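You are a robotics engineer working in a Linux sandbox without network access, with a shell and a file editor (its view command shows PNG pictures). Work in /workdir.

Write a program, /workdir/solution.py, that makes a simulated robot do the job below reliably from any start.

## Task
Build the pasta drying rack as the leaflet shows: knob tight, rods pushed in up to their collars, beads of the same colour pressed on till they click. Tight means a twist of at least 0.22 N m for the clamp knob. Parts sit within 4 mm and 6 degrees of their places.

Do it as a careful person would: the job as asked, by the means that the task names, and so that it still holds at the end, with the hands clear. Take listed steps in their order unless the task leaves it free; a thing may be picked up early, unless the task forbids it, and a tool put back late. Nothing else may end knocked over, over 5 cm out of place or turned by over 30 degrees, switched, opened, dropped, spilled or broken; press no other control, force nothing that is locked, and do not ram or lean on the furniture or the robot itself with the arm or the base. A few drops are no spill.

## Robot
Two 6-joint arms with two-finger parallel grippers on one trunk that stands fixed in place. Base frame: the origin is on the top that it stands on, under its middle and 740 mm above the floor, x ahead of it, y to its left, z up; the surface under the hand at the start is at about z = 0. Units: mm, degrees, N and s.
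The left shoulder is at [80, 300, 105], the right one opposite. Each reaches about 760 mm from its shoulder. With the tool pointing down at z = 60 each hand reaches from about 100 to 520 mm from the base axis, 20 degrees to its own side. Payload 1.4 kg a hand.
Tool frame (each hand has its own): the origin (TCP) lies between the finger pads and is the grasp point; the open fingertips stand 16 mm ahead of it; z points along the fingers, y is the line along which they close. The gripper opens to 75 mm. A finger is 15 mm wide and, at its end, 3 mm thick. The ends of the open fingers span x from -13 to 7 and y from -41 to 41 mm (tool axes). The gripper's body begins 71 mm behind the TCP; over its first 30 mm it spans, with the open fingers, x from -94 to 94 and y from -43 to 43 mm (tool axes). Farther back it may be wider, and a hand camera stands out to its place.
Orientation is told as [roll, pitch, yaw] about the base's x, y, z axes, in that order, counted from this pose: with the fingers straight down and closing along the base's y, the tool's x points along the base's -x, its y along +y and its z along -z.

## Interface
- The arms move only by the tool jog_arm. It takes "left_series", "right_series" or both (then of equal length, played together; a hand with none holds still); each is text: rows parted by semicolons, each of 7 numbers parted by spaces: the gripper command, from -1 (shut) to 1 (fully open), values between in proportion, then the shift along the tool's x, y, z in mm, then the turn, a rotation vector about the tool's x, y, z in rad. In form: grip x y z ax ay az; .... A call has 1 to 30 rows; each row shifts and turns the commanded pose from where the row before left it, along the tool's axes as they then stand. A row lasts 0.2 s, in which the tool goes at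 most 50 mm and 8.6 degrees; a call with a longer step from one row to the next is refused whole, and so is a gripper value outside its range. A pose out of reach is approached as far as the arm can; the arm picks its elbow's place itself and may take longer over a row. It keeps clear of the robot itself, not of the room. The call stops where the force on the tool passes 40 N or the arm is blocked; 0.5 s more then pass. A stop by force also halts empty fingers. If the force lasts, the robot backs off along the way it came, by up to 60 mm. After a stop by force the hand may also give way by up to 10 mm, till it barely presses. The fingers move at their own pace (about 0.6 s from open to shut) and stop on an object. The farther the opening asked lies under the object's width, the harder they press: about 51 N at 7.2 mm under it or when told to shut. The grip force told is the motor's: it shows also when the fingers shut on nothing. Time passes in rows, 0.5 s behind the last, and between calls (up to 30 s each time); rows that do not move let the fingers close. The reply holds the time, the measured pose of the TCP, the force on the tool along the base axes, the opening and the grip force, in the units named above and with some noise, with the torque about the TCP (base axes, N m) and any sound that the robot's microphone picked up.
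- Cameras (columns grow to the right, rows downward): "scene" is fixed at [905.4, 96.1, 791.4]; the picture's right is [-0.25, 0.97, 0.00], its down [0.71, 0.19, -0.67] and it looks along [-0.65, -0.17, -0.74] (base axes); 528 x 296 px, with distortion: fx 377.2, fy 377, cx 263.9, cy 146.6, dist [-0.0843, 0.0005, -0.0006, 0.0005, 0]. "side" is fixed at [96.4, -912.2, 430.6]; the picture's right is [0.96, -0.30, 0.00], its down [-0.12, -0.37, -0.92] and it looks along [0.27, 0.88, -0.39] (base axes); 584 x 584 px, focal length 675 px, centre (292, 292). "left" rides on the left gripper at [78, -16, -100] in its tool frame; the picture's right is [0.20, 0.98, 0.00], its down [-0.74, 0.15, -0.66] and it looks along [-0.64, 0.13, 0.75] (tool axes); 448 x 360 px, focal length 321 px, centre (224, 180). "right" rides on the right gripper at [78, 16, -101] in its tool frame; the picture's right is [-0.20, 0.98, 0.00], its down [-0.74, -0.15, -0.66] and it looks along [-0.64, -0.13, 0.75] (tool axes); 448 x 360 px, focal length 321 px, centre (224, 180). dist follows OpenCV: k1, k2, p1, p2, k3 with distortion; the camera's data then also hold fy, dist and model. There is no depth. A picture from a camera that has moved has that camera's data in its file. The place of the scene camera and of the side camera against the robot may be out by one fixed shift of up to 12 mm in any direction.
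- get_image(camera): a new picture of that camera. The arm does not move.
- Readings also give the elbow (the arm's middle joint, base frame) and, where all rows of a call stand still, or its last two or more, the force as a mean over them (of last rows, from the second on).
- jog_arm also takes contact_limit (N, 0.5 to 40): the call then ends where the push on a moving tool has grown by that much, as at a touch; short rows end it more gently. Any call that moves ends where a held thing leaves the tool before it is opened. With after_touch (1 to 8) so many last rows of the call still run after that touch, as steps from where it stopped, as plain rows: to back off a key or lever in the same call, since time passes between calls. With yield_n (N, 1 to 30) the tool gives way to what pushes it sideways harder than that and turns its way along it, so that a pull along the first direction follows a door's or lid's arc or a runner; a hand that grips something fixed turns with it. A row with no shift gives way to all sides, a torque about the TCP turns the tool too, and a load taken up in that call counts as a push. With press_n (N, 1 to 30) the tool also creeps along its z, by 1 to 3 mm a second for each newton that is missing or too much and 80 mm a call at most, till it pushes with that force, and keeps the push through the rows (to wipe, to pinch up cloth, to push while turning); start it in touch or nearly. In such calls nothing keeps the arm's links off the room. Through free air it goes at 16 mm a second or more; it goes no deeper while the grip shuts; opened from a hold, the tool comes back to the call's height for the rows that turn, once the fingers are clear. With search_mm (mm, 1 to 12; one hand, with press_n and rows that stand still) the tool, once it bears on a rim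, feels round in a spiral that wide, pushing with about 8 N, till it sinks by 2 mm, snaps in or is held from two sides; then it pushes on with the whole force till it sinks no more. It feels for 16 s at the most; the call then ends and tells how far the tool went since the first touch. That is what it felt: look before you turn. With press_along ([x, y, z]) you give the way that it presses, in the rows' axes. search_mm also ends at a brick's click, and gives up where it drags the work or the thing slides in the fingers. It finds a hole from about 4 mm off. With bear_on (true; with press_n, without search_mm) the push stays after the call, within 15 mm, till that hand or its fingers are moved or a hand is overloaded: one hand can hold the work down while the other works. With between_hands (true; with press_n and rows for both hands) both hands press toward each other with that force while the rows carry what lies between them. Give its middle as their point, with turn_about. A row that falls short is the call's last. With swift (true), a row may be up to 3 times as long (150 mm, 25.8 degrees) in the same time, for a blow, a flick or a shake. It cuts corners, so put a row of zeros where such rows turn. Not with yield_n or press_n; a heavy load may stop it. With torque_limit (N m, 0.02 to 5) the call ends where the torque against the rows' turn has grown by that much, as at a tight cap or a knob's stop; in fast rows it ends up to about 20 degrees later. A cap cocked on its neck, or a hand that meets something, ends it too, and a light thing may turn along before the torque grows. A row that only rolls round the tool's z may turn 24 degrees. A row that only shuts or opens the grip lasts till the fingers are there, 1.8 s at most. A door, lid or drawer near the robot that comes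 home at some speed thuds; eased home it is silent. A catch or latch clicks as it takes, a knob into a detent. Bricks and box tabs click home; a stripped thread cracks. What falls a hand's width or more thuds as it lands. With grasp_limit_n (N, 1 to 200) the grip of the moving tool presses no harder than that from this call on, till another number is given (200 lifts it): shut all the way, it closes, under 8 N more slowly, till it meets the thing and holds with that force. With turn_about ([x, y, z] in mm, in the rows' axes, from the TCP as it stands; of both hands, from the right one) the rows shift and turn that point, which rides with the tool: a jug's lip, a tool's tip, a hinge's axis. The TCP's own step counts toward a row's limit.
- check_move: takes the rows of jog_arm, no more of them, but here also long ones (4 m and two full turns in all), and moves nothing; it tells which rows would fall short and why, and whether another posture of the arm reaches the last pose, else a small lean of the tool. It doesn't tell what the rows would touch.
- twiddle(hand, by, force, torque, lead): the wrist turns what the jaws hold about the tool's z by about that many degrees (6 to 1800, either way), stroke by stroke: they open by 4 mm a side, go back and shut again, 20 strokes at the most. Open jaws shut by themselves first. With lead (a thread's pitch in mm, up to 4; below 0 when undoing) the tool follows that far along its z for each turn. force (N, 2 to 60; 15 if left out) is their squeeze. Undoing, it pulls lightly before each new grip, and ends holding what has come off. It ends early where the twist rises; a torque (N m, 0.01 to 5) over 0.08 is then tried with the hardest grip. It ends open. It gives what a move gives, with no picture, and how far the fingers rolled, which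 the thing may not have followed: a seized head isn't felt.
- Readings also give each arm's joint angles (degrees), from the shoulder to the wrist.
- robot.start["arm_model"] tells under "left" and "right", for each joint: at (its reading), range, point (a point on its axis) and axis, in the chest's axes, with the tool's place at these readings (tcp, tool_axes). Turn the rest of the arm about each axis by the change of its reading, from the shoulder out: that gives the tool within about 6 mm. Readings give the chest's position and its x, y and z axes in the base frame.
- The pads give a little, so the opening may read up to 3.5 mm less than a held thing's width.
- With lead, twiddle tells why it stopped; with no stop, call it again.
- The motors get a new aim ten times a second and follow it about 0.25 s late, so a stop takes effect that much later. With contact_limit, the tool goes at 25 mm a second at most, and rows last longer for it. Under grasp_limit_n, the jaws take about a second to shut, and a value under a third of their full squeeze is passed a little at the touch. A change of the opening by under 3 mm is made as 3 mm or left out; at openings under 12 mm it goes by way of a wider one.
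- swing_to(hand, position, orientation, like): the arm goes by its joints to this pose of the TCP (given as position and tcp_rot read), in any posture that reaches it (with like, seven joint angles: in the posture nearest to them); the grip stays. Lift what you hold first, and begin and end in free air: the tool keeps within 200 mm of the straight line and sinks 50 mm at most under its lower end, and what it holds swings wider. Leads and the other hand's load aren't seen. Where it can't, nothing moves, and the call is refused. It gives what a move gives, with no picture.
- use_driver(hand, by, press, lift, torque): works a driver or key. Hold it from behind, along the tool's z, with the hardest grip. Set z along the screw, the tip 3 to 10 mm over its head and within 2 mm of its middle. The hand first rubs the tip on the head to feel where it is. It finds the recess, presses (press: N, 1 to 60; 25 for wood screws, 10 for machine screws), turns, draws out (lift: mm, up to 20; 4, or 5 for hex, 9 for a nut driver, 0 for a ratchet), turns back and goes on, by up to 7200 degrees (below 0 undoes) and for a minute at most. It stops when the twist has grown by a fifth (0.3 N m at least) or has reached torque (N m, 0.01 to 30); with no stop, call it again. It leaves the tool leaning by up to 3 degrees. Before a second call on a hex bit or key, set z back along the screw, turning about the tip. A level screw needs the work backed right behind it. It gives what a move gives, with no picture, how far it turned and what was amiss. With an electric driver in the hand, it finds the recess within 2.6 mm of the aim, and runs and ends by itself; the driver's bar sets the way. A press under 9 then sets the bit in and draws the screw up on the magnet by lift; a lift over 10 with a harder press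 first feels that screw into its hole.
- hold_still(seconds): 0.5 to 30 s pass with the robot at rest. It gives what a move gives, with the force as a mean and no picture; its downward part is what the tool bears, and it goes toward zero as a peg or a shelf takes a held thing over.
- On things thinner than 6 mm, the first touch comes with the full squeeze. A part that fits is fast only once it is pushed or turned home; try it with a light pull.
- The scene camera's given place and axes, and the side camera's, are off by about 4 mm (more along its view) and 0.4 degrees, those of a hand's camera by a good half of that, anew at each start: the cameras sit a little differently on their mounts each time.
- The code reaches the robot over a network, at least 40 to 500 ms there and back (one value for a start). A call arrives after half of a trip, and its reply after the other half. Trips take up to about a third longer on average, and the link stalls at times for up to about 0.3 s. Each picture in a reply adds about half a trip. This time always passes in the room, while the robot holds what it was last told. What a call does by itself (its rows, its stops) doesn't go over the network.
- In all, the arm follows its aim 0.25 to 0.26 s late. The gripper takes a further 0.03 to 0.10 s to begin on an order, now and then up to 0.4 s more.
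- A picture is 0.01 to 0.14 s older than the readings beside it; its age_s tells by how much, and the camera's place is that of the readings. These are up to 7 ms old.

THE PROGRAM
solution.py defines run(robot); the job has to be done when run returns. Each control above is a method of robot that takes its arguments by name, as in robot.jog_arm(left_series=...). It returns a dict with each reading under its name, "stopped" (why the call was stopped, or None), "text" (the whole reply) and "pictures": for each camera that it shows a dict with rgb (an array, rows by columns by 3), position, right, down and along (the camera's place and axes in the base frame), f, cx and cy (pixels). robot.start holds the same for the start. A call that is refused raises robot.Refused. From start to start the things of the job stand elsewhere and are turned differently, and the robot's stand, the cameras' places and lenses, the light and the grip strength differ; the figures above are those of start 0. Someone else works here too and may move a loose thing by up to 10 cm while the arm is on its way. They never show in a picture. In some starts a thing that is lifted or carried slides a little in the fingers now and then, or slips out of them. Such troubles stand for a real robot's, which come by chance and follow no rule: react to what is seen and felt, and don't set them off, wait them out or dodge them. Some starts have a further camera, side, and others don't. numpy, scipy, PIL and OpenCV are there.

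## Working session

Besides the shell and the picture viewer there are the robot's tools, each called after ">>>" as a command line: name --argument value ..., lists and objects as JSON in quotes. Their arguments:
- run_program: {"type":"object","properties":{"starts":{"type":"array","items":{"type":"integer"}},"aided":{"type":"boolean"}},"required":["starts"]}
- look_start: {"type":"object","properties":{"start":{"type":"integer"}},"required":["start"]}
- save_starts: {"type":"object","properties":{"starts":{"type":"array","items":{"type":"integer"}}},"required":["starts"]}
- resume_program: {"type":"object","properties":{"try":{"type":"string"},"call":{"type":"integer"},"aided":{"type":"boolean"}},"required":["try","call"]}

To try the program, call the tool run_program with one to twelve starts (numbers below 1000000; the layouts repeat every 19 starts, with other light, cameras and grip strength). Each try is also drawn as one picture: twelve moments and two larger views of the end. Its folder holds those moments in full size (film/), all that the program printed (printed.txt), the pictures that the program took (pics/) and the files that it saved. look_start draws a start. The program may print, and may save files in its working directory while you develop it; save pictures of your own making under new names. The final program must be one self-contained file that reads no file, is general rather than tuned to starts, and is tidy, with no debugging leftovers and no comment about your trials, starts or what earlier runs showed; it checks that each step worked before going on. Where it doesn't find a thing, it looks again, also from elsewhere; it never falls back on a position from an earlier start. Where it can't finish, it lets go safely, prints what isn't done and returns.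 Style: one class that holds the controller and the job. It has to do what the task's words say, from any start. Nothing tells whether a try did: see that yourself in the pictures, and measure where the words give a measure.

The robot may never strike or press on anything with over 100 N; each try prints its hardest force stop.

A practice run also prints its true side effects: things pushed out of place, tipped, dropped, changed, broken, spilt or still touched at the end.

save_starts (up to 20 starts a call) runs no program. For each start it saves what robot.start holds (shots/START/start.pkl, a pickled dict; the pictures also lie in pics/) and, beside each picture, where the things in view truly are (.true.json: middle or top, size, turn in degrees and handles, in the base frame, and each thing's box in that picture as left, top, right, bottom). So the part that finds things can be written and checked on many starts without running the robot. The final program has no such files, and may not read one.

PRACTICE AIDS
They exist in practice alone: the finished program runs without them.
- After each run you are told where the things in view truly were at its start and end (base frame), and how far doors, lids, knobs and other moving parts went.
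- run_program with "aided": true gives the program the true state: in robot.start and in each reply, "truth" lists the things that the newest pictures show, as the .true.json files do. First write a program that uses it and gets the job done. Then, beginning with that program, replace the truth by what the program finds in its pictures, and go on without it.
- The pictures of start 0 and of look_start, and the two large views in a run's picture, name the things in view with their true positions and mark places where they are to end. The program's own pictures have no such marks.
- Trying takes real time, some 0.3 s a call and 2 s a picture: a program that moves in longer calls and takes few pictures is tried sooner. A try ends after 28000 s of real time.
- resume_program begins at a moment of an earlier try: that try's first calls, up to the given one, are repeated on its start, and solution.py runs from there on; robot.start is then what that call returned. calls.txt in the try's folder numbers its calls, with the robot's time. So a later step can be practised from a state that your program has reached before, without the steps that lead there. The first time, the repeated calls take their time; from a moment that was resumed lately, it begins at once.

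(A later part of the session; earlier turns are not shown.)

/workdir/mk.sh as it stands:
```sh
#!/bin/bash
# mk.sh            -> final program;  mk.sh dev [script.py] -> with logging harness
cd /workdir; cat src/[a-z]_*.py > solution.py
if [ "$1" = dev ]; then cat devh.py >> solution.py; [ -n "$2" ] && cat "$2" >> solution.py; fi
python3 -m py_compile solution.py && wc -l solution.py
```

```bash
cd /workdir && cat src/a_geom.py src/b_vision.py src/c_parts.py
```

```text
"""Builds the pasta drying rack: post, beam, disc, knob, four rods and four beads."""
from functools import lru_cache
from itertools import groupby, islice, product
from types import SimpleNamespace

import cv2
import numpy as np
from scipy.linalg import block_diag
from scipy.sparse.csgraph import dijkstra
from scipy.spatial import ConvexHull
from scipy.spatial.transform import Rotation

X, Y, Z = np.eye(3)
TOOL_DOWN = np.diag([-1.0, 1.0, -1.0])
PAINTS = ("any", "tray", "wood", "brown", "dark", "paper", "red", "yellow", "green", "blue")


def need(condition, complaint):
    """Ends the present attempt at a step unless the condition holds."""
    if not condition:
        raise RuntimeError(complaint)


# ---------------------------------------------------------------- poses (4 x 4, mm)

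def unit(v):
    v = np.asarray(v, float)
    return v / np.maximum(np.linalg.norm(v, axis=-1, keepdims=True), 1e-12)


def rot(vector):
    """Rotation matrix of a rotation vector in radians."""
    return cv2.Rodrigues(np.asarray(vector, float))[0]


def spin(axis, degrees):
    return rot(unit(axis) * np.radians(degrees))


def rotvec(R):
    if R.trace() < -0.9:
        return Rotation.from_matrix(R).as_rotvec()
    skew = np.array([R[2, 1] - R[1, 2], R[0, 2] - R[2, 0], R[1, 0] - R[0, 1]])
    return unit(skew) * np.arctan2(np.sqrt(skew @ skew), R.trace() - 1)


def angle(a, b):
    return np.degrees(np.arccos(np.clip(unit(a) @ unit(b), -1, 1)))


def wrap(degrees, period=360.0):
    return (degrees + period / 2) % period - period / 2


def align(a, b):
    """The least rotation that takes direction a to direction b."""
    return spin(np.cross(a, b), angle(a, b))


def pose(p=(0, 0, 0), R=None):
    T = np.eye(4)
    T[:3, 3] = p
    if R is not None:
        T[:3, :3] = R
    return T


def flat(x, y, z, yaw):
    return pose((x, y, z), spin(Z, yaw))


def yaw_of(T):
    return np.degrees(np.arctan2(T[1, 0], T[0, 0]))


def inv(T):
    return pose(-T[:3, :3].T @ T[:3, 3], T[:3, :3].T)


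def apply(T, points):
    return np.asarray(points, float) @ T[:3, :3].T + T[:3, 3]


def nudge(T, step):
    """T shifted and turned along its own axes."""
    return T @ pose(step[:3], rot(step[3:]))


def offset(A, B):
    """The step for which nudge(A, step) is B."""
    D = inv(A) @ B
    return np.r_[D[:3, 3], rotvec(D[:3, :3])]


def adjoint(T):
    """Turns a small step along T's own axes into the same motion told in the base frame."""
    A = block_diag(T[:3, :3], T[:3, :3])
    A[:3, 3:] = np.cross(T[:3, 3], T[:3, :3].T).T
    return A


def doubt(shift, turn):
    """Covariance of a step from its standard deviations in mm and in degrees."""
    return np.diag(np.r_[np.ones(3) * shift, np.radians(np.ones(3) * turn)] ** 2)


def level_doubt(T, shift, turn):
    """The same for a thing at T, with the deviations told along the base frame's axes."""
    axes = adjoint(pose(R=T[:3, :3].T))
    return axes @ doubt(shift, turn) @ axes.T


def surprise(step, spread):
    return step @ np.linalg.solve(spread, step)


def size_of(step):
    """A step's length in mm and its turn in degrees."""
    return np.array([np.linalg.norm(step[:3]), np.degrees(np.linalg.norm(step[3:]))])


def shifted(T, v):
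    return pose(v) @ T


def turned(T, R, pivot):
    """T turned by R about a point of the base frame."""
    return pose(pivot - R @ pivot, R) @ T


def blend(A, B, share):
    step = rotvec(A[:3, :3].T @ B[:3, :3]) * share
    return pose(A[:3, 3] + share * (B[:3, 3] - A[:3, 3]), A[:3, :3] @ rot(step))


def heading(yaw, lean, roll=0.0):
    """Tool axes with the fingers leaning from straight down toward the compass direction yaw."""
    return spin(Z, yaw) @ spin(Y, -lean) @ spin(X, roll) @ TOOL_DOWN


# ---------------------------------------------------------------- shapes

def new_shape(paint="any"):
    """Convex solids (as planes) with a cloud of their surface points, sharp edges and round surfaces."""
    return SimpleNamespace(solids=[], cloud=np.zeros((0, 3)), centre=np.zeros(3), radius=0.0,
                           paint=PAINTS.index(paint), edges=np.zeros((0, 17)), rounds=np.zeros((0, 10)))


def add_solid(shape, corners, spacing=5.0):
    hull = ConvexHull(corners)
    shape.solids.append(np.unique(hull.equations.round(4), axis=0))
    points = [hull.points[hull.vertices]]
    for face, corner in product(range(len(hull.simplices)), range(3)):
        if hull.equations[face, :3] @ hull.equations[hull.neighbors[face, corner], :3] < 0.9999:
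            a, b = hull.points[np.delete(hull.simplices[face], corner)]
            points.append(np.linspace(a, b, int(np.linalg.norm(b - a) / spacing) + 2))
    points = np.vstack(points)
    shape.cloud = np.vstack([shape.cloud, points[np.unique(points // (0.7 * spacing), axis=0, return_index=True)[1]]])
    shape.low, shape.high = shape.cloud.min(0), shape.cloud.max(0)
    shape.centre, shape.radius = (shape.low + shape.high) / 2, np.linalg.norm(shape.high - shape.low) / 2


def add_edge_points(shape, paint, *columns, soft=False):
    """Columns: point, tangent, the normals of the two faces, the side on which the paint lies.

    A soft edge shows only where it is the silhouette."""
    rows = np.hstack(np.broadcast_arrays(*columns))
    shape.edges = np.vstack([shape.edges, np.c_[rows, np.tile((PAINTS.index(paint), soft), (len(rows), 1))]])


def add_edge(shape, paint, a, b, face_a, face_b, inward):
    a, b = np.asarray(a, float), np.asarray(b, float)
    length = np.linalg.norm(b - a)
    end = min(1.5 / length, 0.2)
    points = a + np.linspace(end, 1 - end, int(np.clip(length / 2, 3, 36)))[:, None] * (b - a)
    add_edge_points(shape, paint, points, unit(b - a), face_a, face_b, inward)


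def add_outline(shape, paint, corners, normal, inside=True):
    """A mark or a hole on a flat face; the paint lies inside or outside of it."""
    corners = np.asarray(corners, float)
    for a, b in zip(corners, np.roll(corners, -1, axis=0)):
        across = unit(np.cross(normal, b - a))
        across *= np.sign(across @ (corners.mean(0) - a)) * (1 if inside else -1)
        add_edge(shape, paint, a, b, normal, normal, across)


def add_box(shape, paint, low, high, bottom=True):
    ends = np.array([low, high], float)
    add_solid(shape, grid(*ends.T))
    for k in range(3):
        i, j = (k + 1) % 3, (k + 2) % 3
        for si, sj in ((0, 0), (0, 1), (1, 0), (1, 1)):
            a, b = ends.copy()
            a[i] = b[i] = ends[si, i]
            a[j] = b[j] = ends[sj, j]
            faces = np.eye(3)[i] * (2 * si - 1), np.eye(3)[j] * (2 * sj - 1)
            if bottom or max(a[2], b[2]) > ends[0, 2]:
                add_edge(shape, paint, a, b, *faces, -faces[0] - faces[1])


def ring(axis, count):
    u = unit(np.cross(axis, X if abs(axis[0]) < 0.9 else Y))
    turn = np.linspace(0, 2 * np.pi, count, endpoint=False)[:, None]
    return np.cos(turn) * u + np.sin(turn) * np.cross(axis, u)


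def add_circle(shape, paint, centre, axis, radius, inside=True):
    """A round mark or hole on a flat face whose normal is the axis."""
    out = ring(axis, int(np.clip(4 * radius, 14, 48)))
    add_edge_points(shape, paint, centre + radius * out, np.cross(axis, out), axis, axis, -out if inside else out)


def add_lathe(shape, paint, axis, profile, rims=(), soft=()):
    """A convex turned body from (place on the axis, radius) pairs; rims lists its sharp corners, soft its round ones."""
    profile = np.asarray(profile, float)
    add_solid(shape, np.vstack([z * axis + r * ring(axis, 12) for z, r in profile]))
    steps = np.diff(profile, axis=0)
    normals = np.vstack([(0, -1), unit(np.c_[steps[:, 0], -steps[:, 1]]), (0, 1)])
    for start, step, normal in zip(profile, steps, normals[1:]):
        count = int(np.clip(np.hypot(*step) / 1.5, 1, 40))
        for z, r in start + (np.arange(count)[:, None] + 0.5) / count * step:
            shape.rounds = np.vstack([shape.rounds, np.r_[z * axis, axis, r, normal, PAINTS.index(paint)]])
    for i in (*rims, *soft):
        z, r = profile[i]
        out = ring(axis, int(np.clip(4 * r, 14, 60)))
        faces = [nr * out + nz * axis for nr, nz in normals[i:i + 2]]
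        add_edge_points(shape, paint, z * axis + r * out, np.cross(axis, out), *faces, -faces[0] - faces[1],
                        soft=i in soft)


def grid(xs, ys, zs):
    return np.stack(np.meshgrid(xs, ys, zs, indexing="ij"), -1).reshape(-1, 3).astype(float)


def rectangle(half_x, half_y, z):
    return grid([-half_x, half_x], [-half_y, half_y], z)[[0, 1, 3, 2]]


def visible_edges(shape, eye):
    """Points on the edges that face the eye, the directions out of their paint, and the paints."""
    E = shape.edges
    sight = unit(eye - E[:, :3])
    across = np.cross(E[:, 3:6], sight)
    across *= -np.sign((across * E[:, 12:15]).sum(1, keepdims=True) + 1e-9)
    marks = (E[:, 6:9] == E[:, 9:12]).all(1)
    facing = np.array([(sight * E[:, 6:9]).sum(1), (sight * E[:, 9:12]).sum(1)])
    keep = np.where(E[:, 16], facing.prod(0) < 0, facing.max(0) > np.where(marks, 0.3, 0.1))
    keep &= np.linalg.norm(across, axis=1) > 0.15
    rows = [np.c_[E[keep, :3], unit(across[keep]), E[keep, 15]]]
    S = shape.rounds
    sight, axis = eye - S[:, :3], S[:, 3:6]
    height = (sight * axis).sum(1)
    side = sight - height[:, None] * axis
    cosine = (S[:, 6] - S[:, 8] * height / S[:, 7]) / np.maximum(np.linalg.norm(side, axis=1), 1e-6)
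    keep = np.abs(cosine) < 0.97
    S, axis, side, cosine = S[keep], axis[keep], unit(side[keep]), cosine[keep, None]
    for sign in (1, -1):
        out = cosine * side + sign * np.sqrt(1 - cosine ** 2) * np.cross(axis, side)
        rows.append(np.c_[S[:, :3] + S[:, 6:7] * out, S[:, 7:8] * out + S[:, 8:9] * axis, S[:, 9]])
    rows = np.vstack(rows)
    return rows[:, :3], rows[:, 3:6], rows[:, 6].astype(int)


def hidden(eye, points, blockers):
    """Which points lie behind one of the blockers, given as (shape, pose, margin)."""
    result = np.zeros(len(points), bool)
    for shape, T, margin in blockers:
        start, rays = apply(inv(T), eye), (points - eye) @ T[:3, :3]
        share = np.clip(rays @ (shape.centre - start) / (rays * rays).sum(1), 0, 1)[:, None]
        if not (np.linalg.norm(start + share * rays - shape.centre, axis=1) < shape.radius + 2).any():
            continue
        for planes in shape.solids:
            height = planes[:, :3] @ start + planes[:, 3] - margin
            slope = rays @ planes[:, :3].T
            slope[np.abs(slope) < 1e-9] = 1e-9
            cross = -height / slope
            enter = np.maximum(np.where(slope < 0, cross, 0).max(1), 0)
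            leave = np.minimum(np.where(slope > 0, cross, 1).min(1), 1)
            result |= enter < leave
    return result


def gap_between(first, second, limit):
    """About how far two bodies, given as (shape, pose), are apart, as far as that is under the limit."""
    centres = [apply(T, shape.centre) for shape, T in (first, second)]
    if np.linalg.norm(centres[0] - centres[1]) > first[0].radius + second[0].radius + limit:
        return limit
    for (shape, T), (other, U) in ((first, second), (second, first)):
        points = apply(inv(T) @ U, other.cloud)
        points = points[((points > shape.low - max(limit, 0)) & (points < shape.high + max(limit, 0))).all(1)]
        if len(points):
            limit = min(limit, *((points @ planes[:, :3].T + planes[:, 3]).max(1).min() for planes in shape.solids))
    return limit


# ---------------------------------------------------------------- pictures

def project(view, points):
    local = apply(inv(view.T), points)
    depth = np.maximum(local[..., 2:], 1e-3)
    return local[..., :2] / depth * view.f + view.centre


def in_frame(view, pixels, border=2):
    height, width = view.rgb.shape[:2]
    return ((pixels >= border) & (pixels <= (width - 1 - border, height - 1 - border))).all(-1)


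def ray(view, pixel):
    pixel = np.asarray(pixel, float)
    local = np.concatenate([(pixel - view.centre) / view.f, np.ones(pixel.shape[:-1] + (1,))], axis=-1)
    return unit(local @ view.T[:3, :3].T)


def on_level(view, pixel, z):
    """Where the sight line of a pixel meets the level z."""
    sight = ray(view, pixel)
    return view.T[:3, 3] + sight * (z - view.T[2, 3]) / np.minimum(sight[..., 2:], -1e-3)


def sample(image, pixels):
    """Interpolated values of an image at an array of pixel places."""
    places = np.clip(pixels, -9, 9999).astype(np.float32).reshape(-1, 1, 2)
    parts = [cv2.remap(image, places[i:i + 30000], None, cv2.INTER_LINEAR, borderMode=cv2.BORDER_REPLICATE)
             for i in range(0, len(places), 30000)]
    values = np.concatenate(parts) if parts else np.zeros(0, np.float32)
    return values.reshape(pixels.shape[:-1] + image.shape[2:])


def ramp(value, low, high):
    return np.clip((value - low) / (high - low), 0, 1)


def paint_maps(rgb):
    """For each paint, how well each pixel agrees with it (0 to 1)."""
    smooth = cv2.GaussianBlur(rgb.astype(np.float32), (0, 0), 0.8)
    level = np.log(smooth + 6)
    warm, gold = level[..., 0] - level[..., 1], level[..., 1] - level[..., 2]
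    bright = smooth.max(2)
    washed = ramp(bright, 235, 252)
    maps = {
        "any": np.ones_like(warm),
        "tray": ramp(warm - 0.1 * gold, 0.02, -0.06) * ramp(warm, -0.36, -0.26) * ramp(gold, 0.2, 0.32)
        * ramp(gold, 1.15, 0.95),
        "wood": ramp(gold + 0.25 * washed, 0.5, 0.6) * ramp(gold - 1.5 * warm, 0.05, 0.17) * ramp(bright, 35, 60)
        * ramp(warm + 0.2 * washed, 0.14, 0.22) * ramp(gold - 2 * warm - 0.15 * washed, 0.5, 0.35),
        "brown": ramp(warm, 0.32, 0.42) * ramp(gold - 0.75 * warm, -0.1, 0.1),
        "dark": ramp(bright, 150, 90) * ramp(warm, -0.04, 0.04) * ramp(warm, 0.34, 0.24) * ramp(gold, 0.62, 0.48),
        "paper": ramp(bright, 70, 110) * ramp(warm, -0.06, 0.0) * ramp(warm + gold, 0.62, 0.48) * ramp(gold, 0.0, 0.08),
        "red": ramp(warm, 0.35, 0.55) * ramp(gold - 0.75 * warm, 0.1, -0.05),
        "yellow": ramp(gold - 2 * warm, 0.35, 0.55) * ramp(warm, -0.06, 0.02) * ramp(gold, 0.55, 0.7)
        * ramp(bright, 50, 90),
        "green": ramp(warm - 0.5 * gold, -0.44, -0.6) * ramp(warm, -0.08, -0.18),
        "blue": ramp(gold + warm, 0.2, -0.05),
    }
    return np.stack([maps[name] for name in PAINTS], -1).astype(np.float32)


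def new_view(picture):
    """A picture without its lens's distortion, with the camera's given pose and the paint maps."""
    rgb, centre = np.asarray(picture["rgb"]), np.array([picture["cx"], picture["cy"]]) - 0.5
    if picture.get("dist") is not None:
        lens = np.array([[picture["f"], 0, centre[0]], [0, picture["f"], centre[1]], [0, 0, 1]])
        rgb = cv2.undistort(rgb, lens, np.asarray(picture["dist"], float))
    axes = Rotation.from_matrix(np.array([picture["right"], picture["down"], picture["along"]]).T).as_matrix()
    smooth = cv2.GaussianBlur(rgb.astype(np.float32), (0, 0), 0.6)
    return SimpleNamespace(T=pose(picture["position"], axes), f=picture["f"], centre=centre, rgb=rgb, smooth=smooth,
< truncated lines 369-456 >
...                   support=support, colours=colours)


def best_fit(view, shape, starts, expected, spread, blockers, reach):
    fits = [fit_edges(view, shape, start, expected, spread, blockers, reach) for start in starts]
    return max(filter(None, fits), key=lambda fit: fit.match * fit.count ** 0.3, default=None)


def sight_doubt(view, fit):
    """How wrong a fit's distance may be, since blur and rounded edges change a thing's size in the picture."""
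    sight = apply(inv(fit.T), view.T[:3, 3]) - fit.edges.points.mean(0)
    sight = np.r_[sight * 0.6 / np.ptp(fit.edges.pixels, axis=0).mean(), 0, 0, 0]
    return np.outer(sight, sight)


def border_score(view, inner, outer, paints):
    """For points just inside and outside of a border: how well the picture shows the paint ending there."""
    inner, outer = project(view, inner), project(view, outer)
    seen = in_frame(view, inner) & in_frame(view, outer)
    contrast = ramp(np.linalg.norm(sample(view.coarse, inner) - sample(view.coarse, outer), axis=-1), 0.08, 0.3)
    return (seen * (0.3 * contrast + 0.7 * (paint_at(view, inner, paints) - paint_at(view, outer, paints)))).sum(0)


def border_points(view, shape, T, count):
    """Some points on a shape's borders, whether in the picture or not, their ways outward and their paints."""
    wide = SimpleNamespace(T=pose(view.T[:3, 3], align(Z, T[:3, 3] - view.T[:3, 3])), f=0.1, centre=view.centre,
                           rgb=view.rgb)
    edges = outline(wide, shape, T, [])
    rows = np.flatnonzero(edges.borders)
    if len(rows):
        shares = np.cumsum(np.bincount(edges.paints[rows])[edges.paints[rows]] ** -0.6)
        rows = rows[np.searchsorted(shares, np.linspace(0, shares[-1], count))]
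    return apply(T, edges.points[rows]), edges.outs[rows], edges.paints[rows]


def search_places(view, shape, rests, centre, reach, step, count=5):
    """The likeliest poses of a shape that lies as one of the rests, shifted to within reach of centre."""
    cells = int(np.ceil(reach / 80))
    middles = (np.arange(cells) - (cells - 1) / 2) * 2 * reach / cells
    shifts, found = grid(*[np.arange(-reach / cells, reach / cells + 1, step)] * 2, 0), []
    for middle, rest in product(grid(centre[0] + middles, centre[1] + middles, 0), rests):
        points, outs, paints = border_points(view, shape, shifted(rest, middle), 60)
        points, outs = points[:, None] + shifts, 0.7 * step * outs[:, None]
        score = border_score(view, points - outs, points + outs, paints) / 60
        found.append((score.max(), shifted(rest, middle + shifts[score.argmax()])))
    return sorted(found, key=lambda entry: -entry[0])[:count]


def search_tilt(views, bodies):
    """The turn of a camera, the same in all of its views, by which they agree best with the known bodies."""
    turns = Rotation.from_rotvec(np.radians(grid(*[np.arange(-9, 9.1, 0.75)] * 2, np.arange(-7.5, 8, 1.5))))
    score = 0
    for view, (shape, T) in product(views, bodies):
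        points, outs, paints = border_points(view, shape, T, 50)
        ends = [np.einsum("kji,nj->nki", turns.as_matrix(), apply(inv(view.T), points + side * outs))
                for side in (-6, 6)]
        score = score + border_score(view, *(apply(view.T, end) for end in ends), paints)
    return turns[score.argmax()].as_matrix()


# ---------------------------------------------------------------- the parts (sizes in mm)

HANDS = ("left", "right")
HOLES = {"red": -88.0, "yellow": -42.0, "green": 42.0, "blue": 88.0}
BASE_TOP, TRAY_TOP, HOLDER_TOP = 30.0, 16.0, 8.0
POST_FOOT, POST_SHOULDER, POST_NECK, POST_TOP = 22.0, 130.3, 155.0, 181.0
BEAM_HALF = np.array([108.0, 15.0, 13.0])
DISC_TOP, KNOB_TOP = 12.0, 30.0
ROD_TIP, COLLAR_FACE = 120.0, -15.0


def base_shape():
    shape = new_shape("wood")
    add_box(shape, "wood", (-95, -75, 3), (95, 75, BASE_TOP))
    add_outline(shape, "wood", rectangle(14.2, 9.2, BASE_TOP), Z, inside=False)
    return shape


def tray_shape():
    shape = new_shape("tray")
    add_box(shape, "tray", (-120, -120, 0), (120, 120, TRAY_TOP))
    return shape


def holder_shape():
    shape = new_shape("tray")
    add_box(shape, "tray", (-100, -140, 0), (100, 140, HOLDER_TOP))
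    for y in (-75, 75):
        add_box(shape, "tray", (-95, y - 4.8, HOLDER_TOP), (95, y + 4.8, 24), bottom=False)
    return shape


def leaflet_shape():
    """The leaning sheet and its stand; the origin is the middle of the sheet's foot."""
    shape = new_shape("paper")
    sheet = np.array([(0, -210, 2), (0, 210, 2), (111, 210, 265), (111, -210, 265)], float)
    add_solid(shape, np.vstack([sheet, grid(193, [-210, 210], 0)]), 10)
    add_outline(shape, "paper", sheet, unit((-265, 0, 111)))
    return shape


def post_shape():
    shape = new_shape("brown")
    add_box(shape, "brown", (-13.4, -9, 0), (13.4, 9, POST_FOOT))
    add_box(shape, "brown", (-17.3, -12.7, POST_FOOT), (17.3, 12.7, POST_SHOULDER))
    add_box(shape, "brown", (-12.5, -7.9, POST_SHOULDER), (12.5, 7.9, POST_NECK), bottom=False)
    add_lathe(shape, "any", Z, [(POST_NECK, 3.6), (POST_TOP - 0.7, 3.6), (POST_TOP, 3)], [2])
    return shape


def beam_shape():
    """x runs from the red hole to the blue one; the rings are on the -y side."""
    shape = new_shape("wood")
    side, top = BEAM_HALF[1:]
    add_box(shape, "wood", -BEAM_HALF, BEAM_HALF)
    add_outline(shape, "wood", rectangle(13.2, 8.2, top), Z, inside=False)
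    for colour, x in HOLES.items():
        add_outline(shape, colour, [(x - 11, -12, top), (x + 11, -12, top), (x, 12, top)], Z)
        add_circle(shape, colour, np.array([x, -side, 0]), -Y, 11)
        add_circle(shape, "any", np.array([x, -side, 0]), -Y, 5.2)
        add_circle(shape, "wood", np.array([x, side, 0]), Y, 5.2, inside=False)
    return shape


def disc_shape():
    shape = new_shape("brown")
    add_lathe(shape, "brown", Z, [(0, 18.2), (DISC_TOP, 18.2)], [0, 1])
    add_circle(shape, "brown", DISC_TOP * Z, Z, 4.3, inside=False)
    return shape


def knob_shape():
    shape = new_shape("dark")
    add_lathe(shape, "dark", Z, [(0, 9.7), (16, 9.7)], [0])
    add_lathe(shape, "dark", Z, [(16, 14.9), (17.5, 16.2), (KNOB_TOP - 2, 16.2), (KNOB_TOP, 14.2)], soft=range(4))
    return shape


def rod_shape(colour):
    """y runs from the head to the tip."""
    shape = new_shape("wood")
    add_lathe(shape, "wood", Y, [(107.6, 3.7), (ROD_TIP - 1, 3.7), (ROD_TIP, 2.9)], [2])
    add_lathe(shape, "wood", Y, [(COLLAR_FACE, 5), (107.6, 5)], [1])
    add_lathe(shape, "wood", Y, [(-97.7, 5), (-23, 5)])
    add_lathe(shape, colour, Y, [(-23, 9), (COLLAR_FACE, 9)], [0, 1])
    add_lathe(shape, colour, Y, [(-118.7, 6.3), (-113.1, 10.65), (-103.5, 10.65), (-97.7, 6)], soft=range(4))
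    return shape


def bead_shape(colour):
    """The bore opens toward -y."""
    shape = new_shape(colour)
    add_lathe(shape, colour, Y, [(-10.8, 7.7), (-6.7, 10.7), (6.3, 10.7), (10.5, 7.4)], [0], [1, 2, 3])
    add_circle(shape, colour, -10.8 * Y, -Y, 4.5, inside=False)
    return shape


@lru_cache(maxsize=None)
def hand_shape(gap, camera=True):
    """The gripper in its tool frame."""
    shape = new_shape()
    levels = [(16, -5, 6.4, 2.6), (13, -10, 6.5, 3), (-13, -28, 7.4, 6.8), (-30, -40, 8, 13.2), (-48, -76, 9, 20),
              (-49, -94, 11, 22), (-62, -94, 11, 22)]
    for side in (1, -1):
        for part in (levels[:3], levels[2:4], levels[3:5], levels[5:]):
            add_solid(shape, np.vstack([grid([x0, x1], [side * gap / 2, side * (gap / 2 + thick)], z)
                                        for z, x0, x1, thick in part]))
    add_solid(shape, grid([-90, 8], [-45, 45], [-85, -56]), 8)
    add_solid(shape, np.vstack([(-44, 0, z) + 33 * ring(Z, 8) for z in (-85, -190)]), 10)
    if camera:
        add_solid(shape, grid([62, 96], [-33, 33], [-118, -84]), 8)
        add_solid(shape, np.vstack([grid(62, [-22, 22], [-118, -100]), grid(-14, [-10, 10], [-150, -130])]), 10)
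    return shape


def finger_outline():
    """The open fingers as their own camera sees them."""
    shape = new_shape()
    for side in (1, -1):
        points = np.array([(6.3, 40.1, 15.1), (7.3, 44.3, -13.1), (8.3, 54.5, -40), (-10.5, 37.9, 12),
                           (-39.8, 37.9, -30), (6.3, 37.9, 15.1)]) * (1, side, 1)
        for a, b, inward in ((0, 1, -side * Y), (1, 2, -side * Y), (3, 4, side * Y), (5, 0, -Z)):
            add_edge(shape, "any", points[a], points[b], X, X, inward)
    return shape


def tube_shape(a, b, radius):
    shape = new_shape()
    ball = np.vstack([ring(Z, 8), np.eye(3), -np.eye(3), unit(grid(*[[-1, 1]] * 3))]) * radius
    add_solid(shape, np.vstack([a + ball, b + ball]), 15)
    return shape


POINT = tube_shape(np.zeros(3), np.zeros(3), 1)
PLAY = doubt(0.4, (0.2, 0.2, 1))


def new_rest(height, turns=(0,), twins=(), tilt=(0, 0, 0), give=(0.3, 0.1), level=None):
    """A way in which a thing may lie: its origin at a height over the ground, tilted by so many degrees.

    A search tries the turns and then the twins, which hardly change the outline. give tells by how many mm and
    degrees it may lie askew, and level the only ground on which it can lie so."""
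    return SimpleNamespace(T=pose(height * Z, rot(np.radians(tilt))), turns=turns, twins=twins, give=give, level=level)


RESTS = {
    "tray": [new_rest(0, range(-45, 45, 8), level=0)],
    "holder": [new_rest(0, range(-40, 41, 5), level=0)],
    "leaflet": [new_rest(0, range(-30, 31, 5), level=0)],
    "base": [new_rest(0, range(-90, 90, 10), level=0)],
    "post": [new_rest(-12, range(-90, 90, 30), [90], level=TRAY_TOP), new_rest(0, range(-90, 90, 30), [90]),
             new_rest(12.7, range(0, 360, 6), [180], 90 * X, (2, 2)), new_rest(17.3, range(0, 360, 6), [180], 90 * Y, (2, 2))],
    "beam": [new_rest(13, range(0, 360, 6), [180]), new_rest(18, range(0, 360, 6), [180], give=(4, 4))],
    "disc": [new_rest(0), new_rest(13, range(0, 360, 30), (), 45 * X, (3, 10))],
    "knob": [new_rest(0), new_rest(16.2, range(0, 360, 30), (), 90 * Y), new_rest(KNOB_TOP, tilt=180 * X),
             new_rest(9.2, range(0, 360, 30), (), 70 * Y, (1, 4))],
    "rod": [new_rest(21, range(0, 360, 4), level=HOLDER_TOP), new_rest(8.6, range(0, 360, 4), (), -1.3 * X, (3, 2))],
    "bead": [new_rest(10, twins=range(30, 360, 30)), new_rest(10.8, tilt=90 * X), new_rest(10.5, tilt=-90 * X)],
}


def rests_of(name):
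    return RESTS[name.split()[-1]]


def grips(point, yaws, leans, ahead=0.0):
    """Poses of the tool that have a point of the part so far ahead of the TCP."""
    return [pose(point, heading(yaw, lean)) @ pose(-ahead * Z) for yaw in yaws for lean in leans]


def new_kind(hands, widths, opening, axes, sames, grasps, holds=(), lays=(0,), tilts=(0,), play=PLAY):
    """How a kind of part is handled.

    widths: its size between the jaws along each of its axes; opening: how much wider the jaws open for it;
    axes: those that the jaws square; sames: the turns about the first axis that leave it looking the same;
    grasps: the tool's poses on it for fitting it, best first; holds: further ones, for laying it down anew;
    lays: the numbers of the rests in which it may be laid down; tilts: how far askew it may then be let go;
    play: how loosely it sits once it is fitted."""
    return SimpleNamespace(hands=hands, widths=np.array(widths), opening=opening, axes=axes, grasps=grasps, lays=lays,
                           holds=[*holds, *grasps], tilts=tilts, play=play,
                           sames=[pose(R=spin(axes[0], turn)) for turn in sames])


def kind_of(name):
    return KINDS[name.split()[-1]]


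def width_in(name, grasp):
    return np.linalg.norm(kind_of(name).widths * grasp[:3, 1])


def new_seat(parent, place, way, tip, depth, over, stays, probes, force, watch=None):
    """Where a part sits on its parent and the way by which it goes there.

    Its tip meets the parent a depth before the seat. It is clear of the parent farther off than over, and it stays
    by itself nearer than stays. It goes in by stages, as deep as the probes tell, and home with a force.
    watch: the points of the parent to keep in sight meanwhile, and the camera's distance, direction and lean."""
    return SimpleNamespace(parent=parent, local=pose(place), way=way, tip=np.array(tip), depth=depth, over=over,
                           stays=stays, probes=probes, force=force, watch=watch)


APPROACH, LIFT, HOVER = 50.0, 30.0, 14.0
KNOB_TRAVEL, KNOB_PITCH = 7.0, 1.25
UPSIDE_DOWN = RESTS["knob"][2].T
KINDS = {
    "post": new_kind(HANDS, (34.6, 25.5, 0), 28, (Z, X), (0, 180),
                     grips((0, 0, 116), (0, 90), (25, 32, 40, 18)) + grips((0, 0, 105), (0, 90), (65, 78), 9),
                     lays=(2, 3), play=doubt((0.4, 0.4, 0.2), (0.1, 0.1, 1))),
    "beam": new_kind(HANDS, (0, 30, 26), 26, (X, Z), (0,), grips((0, 0, 7), [0], (32, 38, 43, 25)),
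                     grips((0, 0, 7), (0, 180), (0, 15))),
    "disc": new_kind(HANDS, (37, 37, 12), 19, (Z,), range(0, 360, 15), grips((-8, 0, 18.8), [0], (30, 38)),
                     grips((0, 0, 6), [0], (0, 15, 50, 65, 80), 13), tilts=(0, 20, 35)),
    "knob": new_kind(HANDS, (32, 32, 30), 22, (Z,), range(0, 360, 15),
                     grips((-4, 0, 25), [0], (35, 42, 28)) + grips((0, 0, 22.5), [0], (50, 58), 5),
                     [inv(UPSIDE_DOWN) @ hold for hold in grips((0, 0, 7), [0], (45, 38), 14)]
                     + grips((0, 0, 23), [0], (0, 15, 70), 8), lays=(0, 1), tilts=(0, -20, 20)),
    "rod": new_kind(("right",), (10, 0, 10), 30, (Y,), range(0, 360, 10),
                    grips((0, -48, 1), [90], (30, 20, 10, 40, 25, 15, 0)) + grips((0, -46, 0), [90], (30, 20, 10), 11),
                    [hold for y in (-46, 10) for hold in grips((0, y, 0), (90, -90), (0, 20), 11)],
                    lays=(1,), play=doubt((0.3, 1.5, 0.3), 1)),
    "bead": new_kind(("left",), (20.5, 21, 20.5), 20, (Y,), range(0, 360, 10), grips((0, 0.5, 0), [-90], (30, 20, 10, 40), 12.5),
                     grips((0, 0, 0), (90, -90), (0, 20, -15, -25, 45, 60), 12.5), tilts=(0, 20)),
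}
COLOURS = ("blue", "green", "yellow", "red")
SEATS = {
    "post": new_seat("base", (0, 0, 8), -Z, (0, 0, 0), 22, 22, 15, (8, 22), 4, (grid(0, 0, (30, 55)), 230, 70, 15)),
    "beam": new_seat("post", (0, 0, 143), -Z, (0, 0, -13), 25, 51, 40, (8, 25), 5, (grid(0, 0, (150, 175)), 230, 70, 35)),
    "disc": new_seat("post", (0, 0, 156), -Z, (0, 0, 0), 25, 25, 19, (8, 25), 4, (grid(0, 0, (165, 190)), 230, 70, 35)),
    "knob": new_seat("post", (0, 0, 168), -Z, (0, 0, 0), 13, 13, 9, (8,), 4, (grid(0, 0, (175, 195)), 230, 70, 35)),
    **{colour + " rod": new_seat("beam", (x, 0, 0), Y, (0, ROD_TIP, 0), 135, 135, 100, (12, 26, 48, 75, 105, 135), 1,
                                 (grid(x, (-55, -90), 0), 290, 40, 32)) for colour, x in HOLES.items()},
    **{colour + " bead": new_seat(colour + " rod", (0, 119, 0), -Y, (0, -11, 0), 12, 25, -9, (10,), 26) for colour in HOLES},
}
```

```bash
cd /workdir && ./mk.sh dev && sed -n 36,130p src/b_vision.py
```

```text
2278 solution.py
        rgb = cv2.undistort(rgb, lens, np.asarray(picture["dist"], float))
    axes = Rotation.from_matrix(np.array([picture["right"], picture["down"], picture["along"]]).T).as_matrix()
    smooth = cv2.GaussianBlur(rgb.astype(np.float32), (0, 0), 0.6)
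    return SimpleNamespace(T=pose(picture["position"], axes), f=picture["f"], centre=centre, rgb=rgb, smooth=smooth,
                           coarse=np.log(cv2.GaussianBlur(smooth, (0, 0), 1.0) + 30), paints=paint_maps(rgb))


def patched(shots):
    """One picture from (picture, bodies) pairs of a fixed camera, each pixel from where the bodies are farthest."""
    view, rooms = new_view(shots[0][0]), []
    for _, bodies in shots:
        free = np.ones(view.rgb.shape[:2], np.uint8)
        for shape, T in bodies:
            corners = np.clip(project(view, apply(T, shape.cloud)), -5000, 5000).astype(np.int32)
            cv2.fillConvexPoly(free, cv2.convexHull(corners), 0)
        rooms.append(cv2.distanceTransform(free, cv2.DIST_L2, 3) - cv2.distanceTransform(1 - free, cv2.DIST_L2, 3))
    choice = np.argmax(rooms, axis=0)[None, ..., None]
    return dict(shots[0][0], rgb=np.take_along_axis(np.array([shot[0]["rgb"] for shot in shots]), choice, 0)[0])


def paint_at(view, pixels, paints):
    """Agreement of the pixels (one row of them for each entry of paints) with those paints."""
    height, width = view.rgb.shape[:2]
    column = np.clip(np.rint(pixels[..., 0]), 0, width - 1).astype(int)
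    row = np.clip(np.rint(pixels[..., 1]), 0, height - 1).astype(int)
    return view.paints[row, column, paints.reshape((-1,) + (1,) * (pixels.ndim - 2))]


def outline(view, shape, T, blockers):
    """The shape's edge points that the view should show; borders are those at which their paint ends."""
    eye = view.T[:3, 3]
    points, outs, paints = visible_edges(shape, apply(inv(T), eye))
    world = apply(T, points)
    pixels = project(view, world)
    keep = in_frame(view, pixels, 4) & ((world - eye) @ view.T[:3, 2] > 20)
    keep[keep] = ~hidden(eye, world[keep], [(shape, T, -0.3), *blockers])
    world, outs = world[keep], outs[keep] @ T[:3, :3].T
    beyond = 2 * (world + 2 * outs) - eye
    alike = [(shape, T, 0), *(body for body in blockers if body[0].paint == shape.paint)]
    borders = (paints[keep] > 0) & ((paints[keep] != shape.paint) | ~hidden(eye, beyond, alike))
    return SimpleNamespace(points=points[keep], pixels=pixels[keep], normals=unit((outs @ view.T[:3, :3])[:, :2]),
                           outs=outs, paints=paints[keep], borders=borders, share=keep.sum() / max(len(keep), 1))


def edge_profiles(view, edges, reach):
    """For the places along each edge point's normal: their worth with and nearly without the paint, and offsets."""
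    steps = np.arange(-reach - 2, reach + 3)
    line = edges.pixels[:, None] + steps[:, None] * edges.normals[:, None]
    along = edges.normals[:, None, ::-1] * (1.2, -1.2)
    colour = sum(sample(view.smooth, line + k * along) for k in (-1, 0, 1)) / 3
    slope = np.linalg.norm(colour[:, 2:] - colour[:, :-2], axis=2)
    before, middle, after = slope[:, :-2], slope[:, 1:-1], slope[:, 2:]
    peak = (middle >= before) & (middle > after)
    places = steps[2:-2] + np.where(peak, 0.5 * (after - before) / np.maximum(2 * middle - before - after, 1e-3), 0)
    contrast = middle / (colour[:, 2:-2].mean(2) + 30)
    own = paint_at(view, line[:, 2:-2] - 2 * edges.normals[:, None], edges.paints)
    own *= 1 - edges.borders[:, None] * paint_at(view, line[:, 2:-2] + 2.5 * edges.normals[:, None], edges.paints)
    strength = peak * ramp(contrast, 0.05, 0.2) * in_frame(view, line[:, 2:-2])
    return strength * (0.35 + 0.65 * own), strength * (0.75 + 0.25 * own), places


def edge_slopes(view, T, edges):
    """How far each edge point moves along its normal, in pixels, for a nudge of the shape."""
    in_view = inv(view.T) @ T
    local = apply(in_view, edges.points)
    n, depth = edges.normals, local[:, 2:]
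    push = np.c_[n, -(n * local[:, :2]).sum(1, keepdims=True) / depth] * view.f / depth @ in_view[:3, :3]
    return np.c_[push, np.cross(edges.points, push)]


def fit_edges(view, shape, start, expected, spread, blockers, reach=8):
    """Fits a shape to the picture's edges, from start on, held to expected by the covariance spread."""
    T, firmness = start, np.linalg.inv(spread + np.diag([1e-4] * 3 + [1e-8] * 3))
    for reach in (reach, max(reach // 2, 3), 3, 2):
        edges = outline(view, shape, T, blockers)
        if len(edges.points) < 10:
            return None
        worth, strength, places = edge_profiles(view, edges, reach + 1)
        slopes, pull = edge_slopes(view, T, edges), offset(T, expected)
        rows, step = np.arange(len(worth)), np.zeros(6)
        for width in np.geomspace(reach * 0.6, max(reach * 0.2, 0.6), 5):
            miss = places - (slopes @ step)[:, None]
            votes = worth / (1 + (miss / width) ** 2) ** 2
            best = votes.argmax(1)
            weight = votes[rows, best] / (0.6 + width) ** 2
            information = slopes.T @ (slopes * weight[:, None])
            step = np.linalg.solve(information + firmness, slopes.T @ (weight * places[rows, best]) + firmness @ pull)
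        T = nudge(T, step)
    support = (strength * np.exp(-(miss / 1.3) ** 2)).max(1)
    colours = paint_at(view, edges.pixels - 2 * edges.normals, edges.paints)[edges.paints >= PAINTS.index("red")]
    return SimpleNamespace(T=T, information=information, match=support.mean(), count=len(support), edges=edges,
                           support=support, colours=colours)


def best_fit(view, shape, starts, expected, spread, blockers, reach):
```

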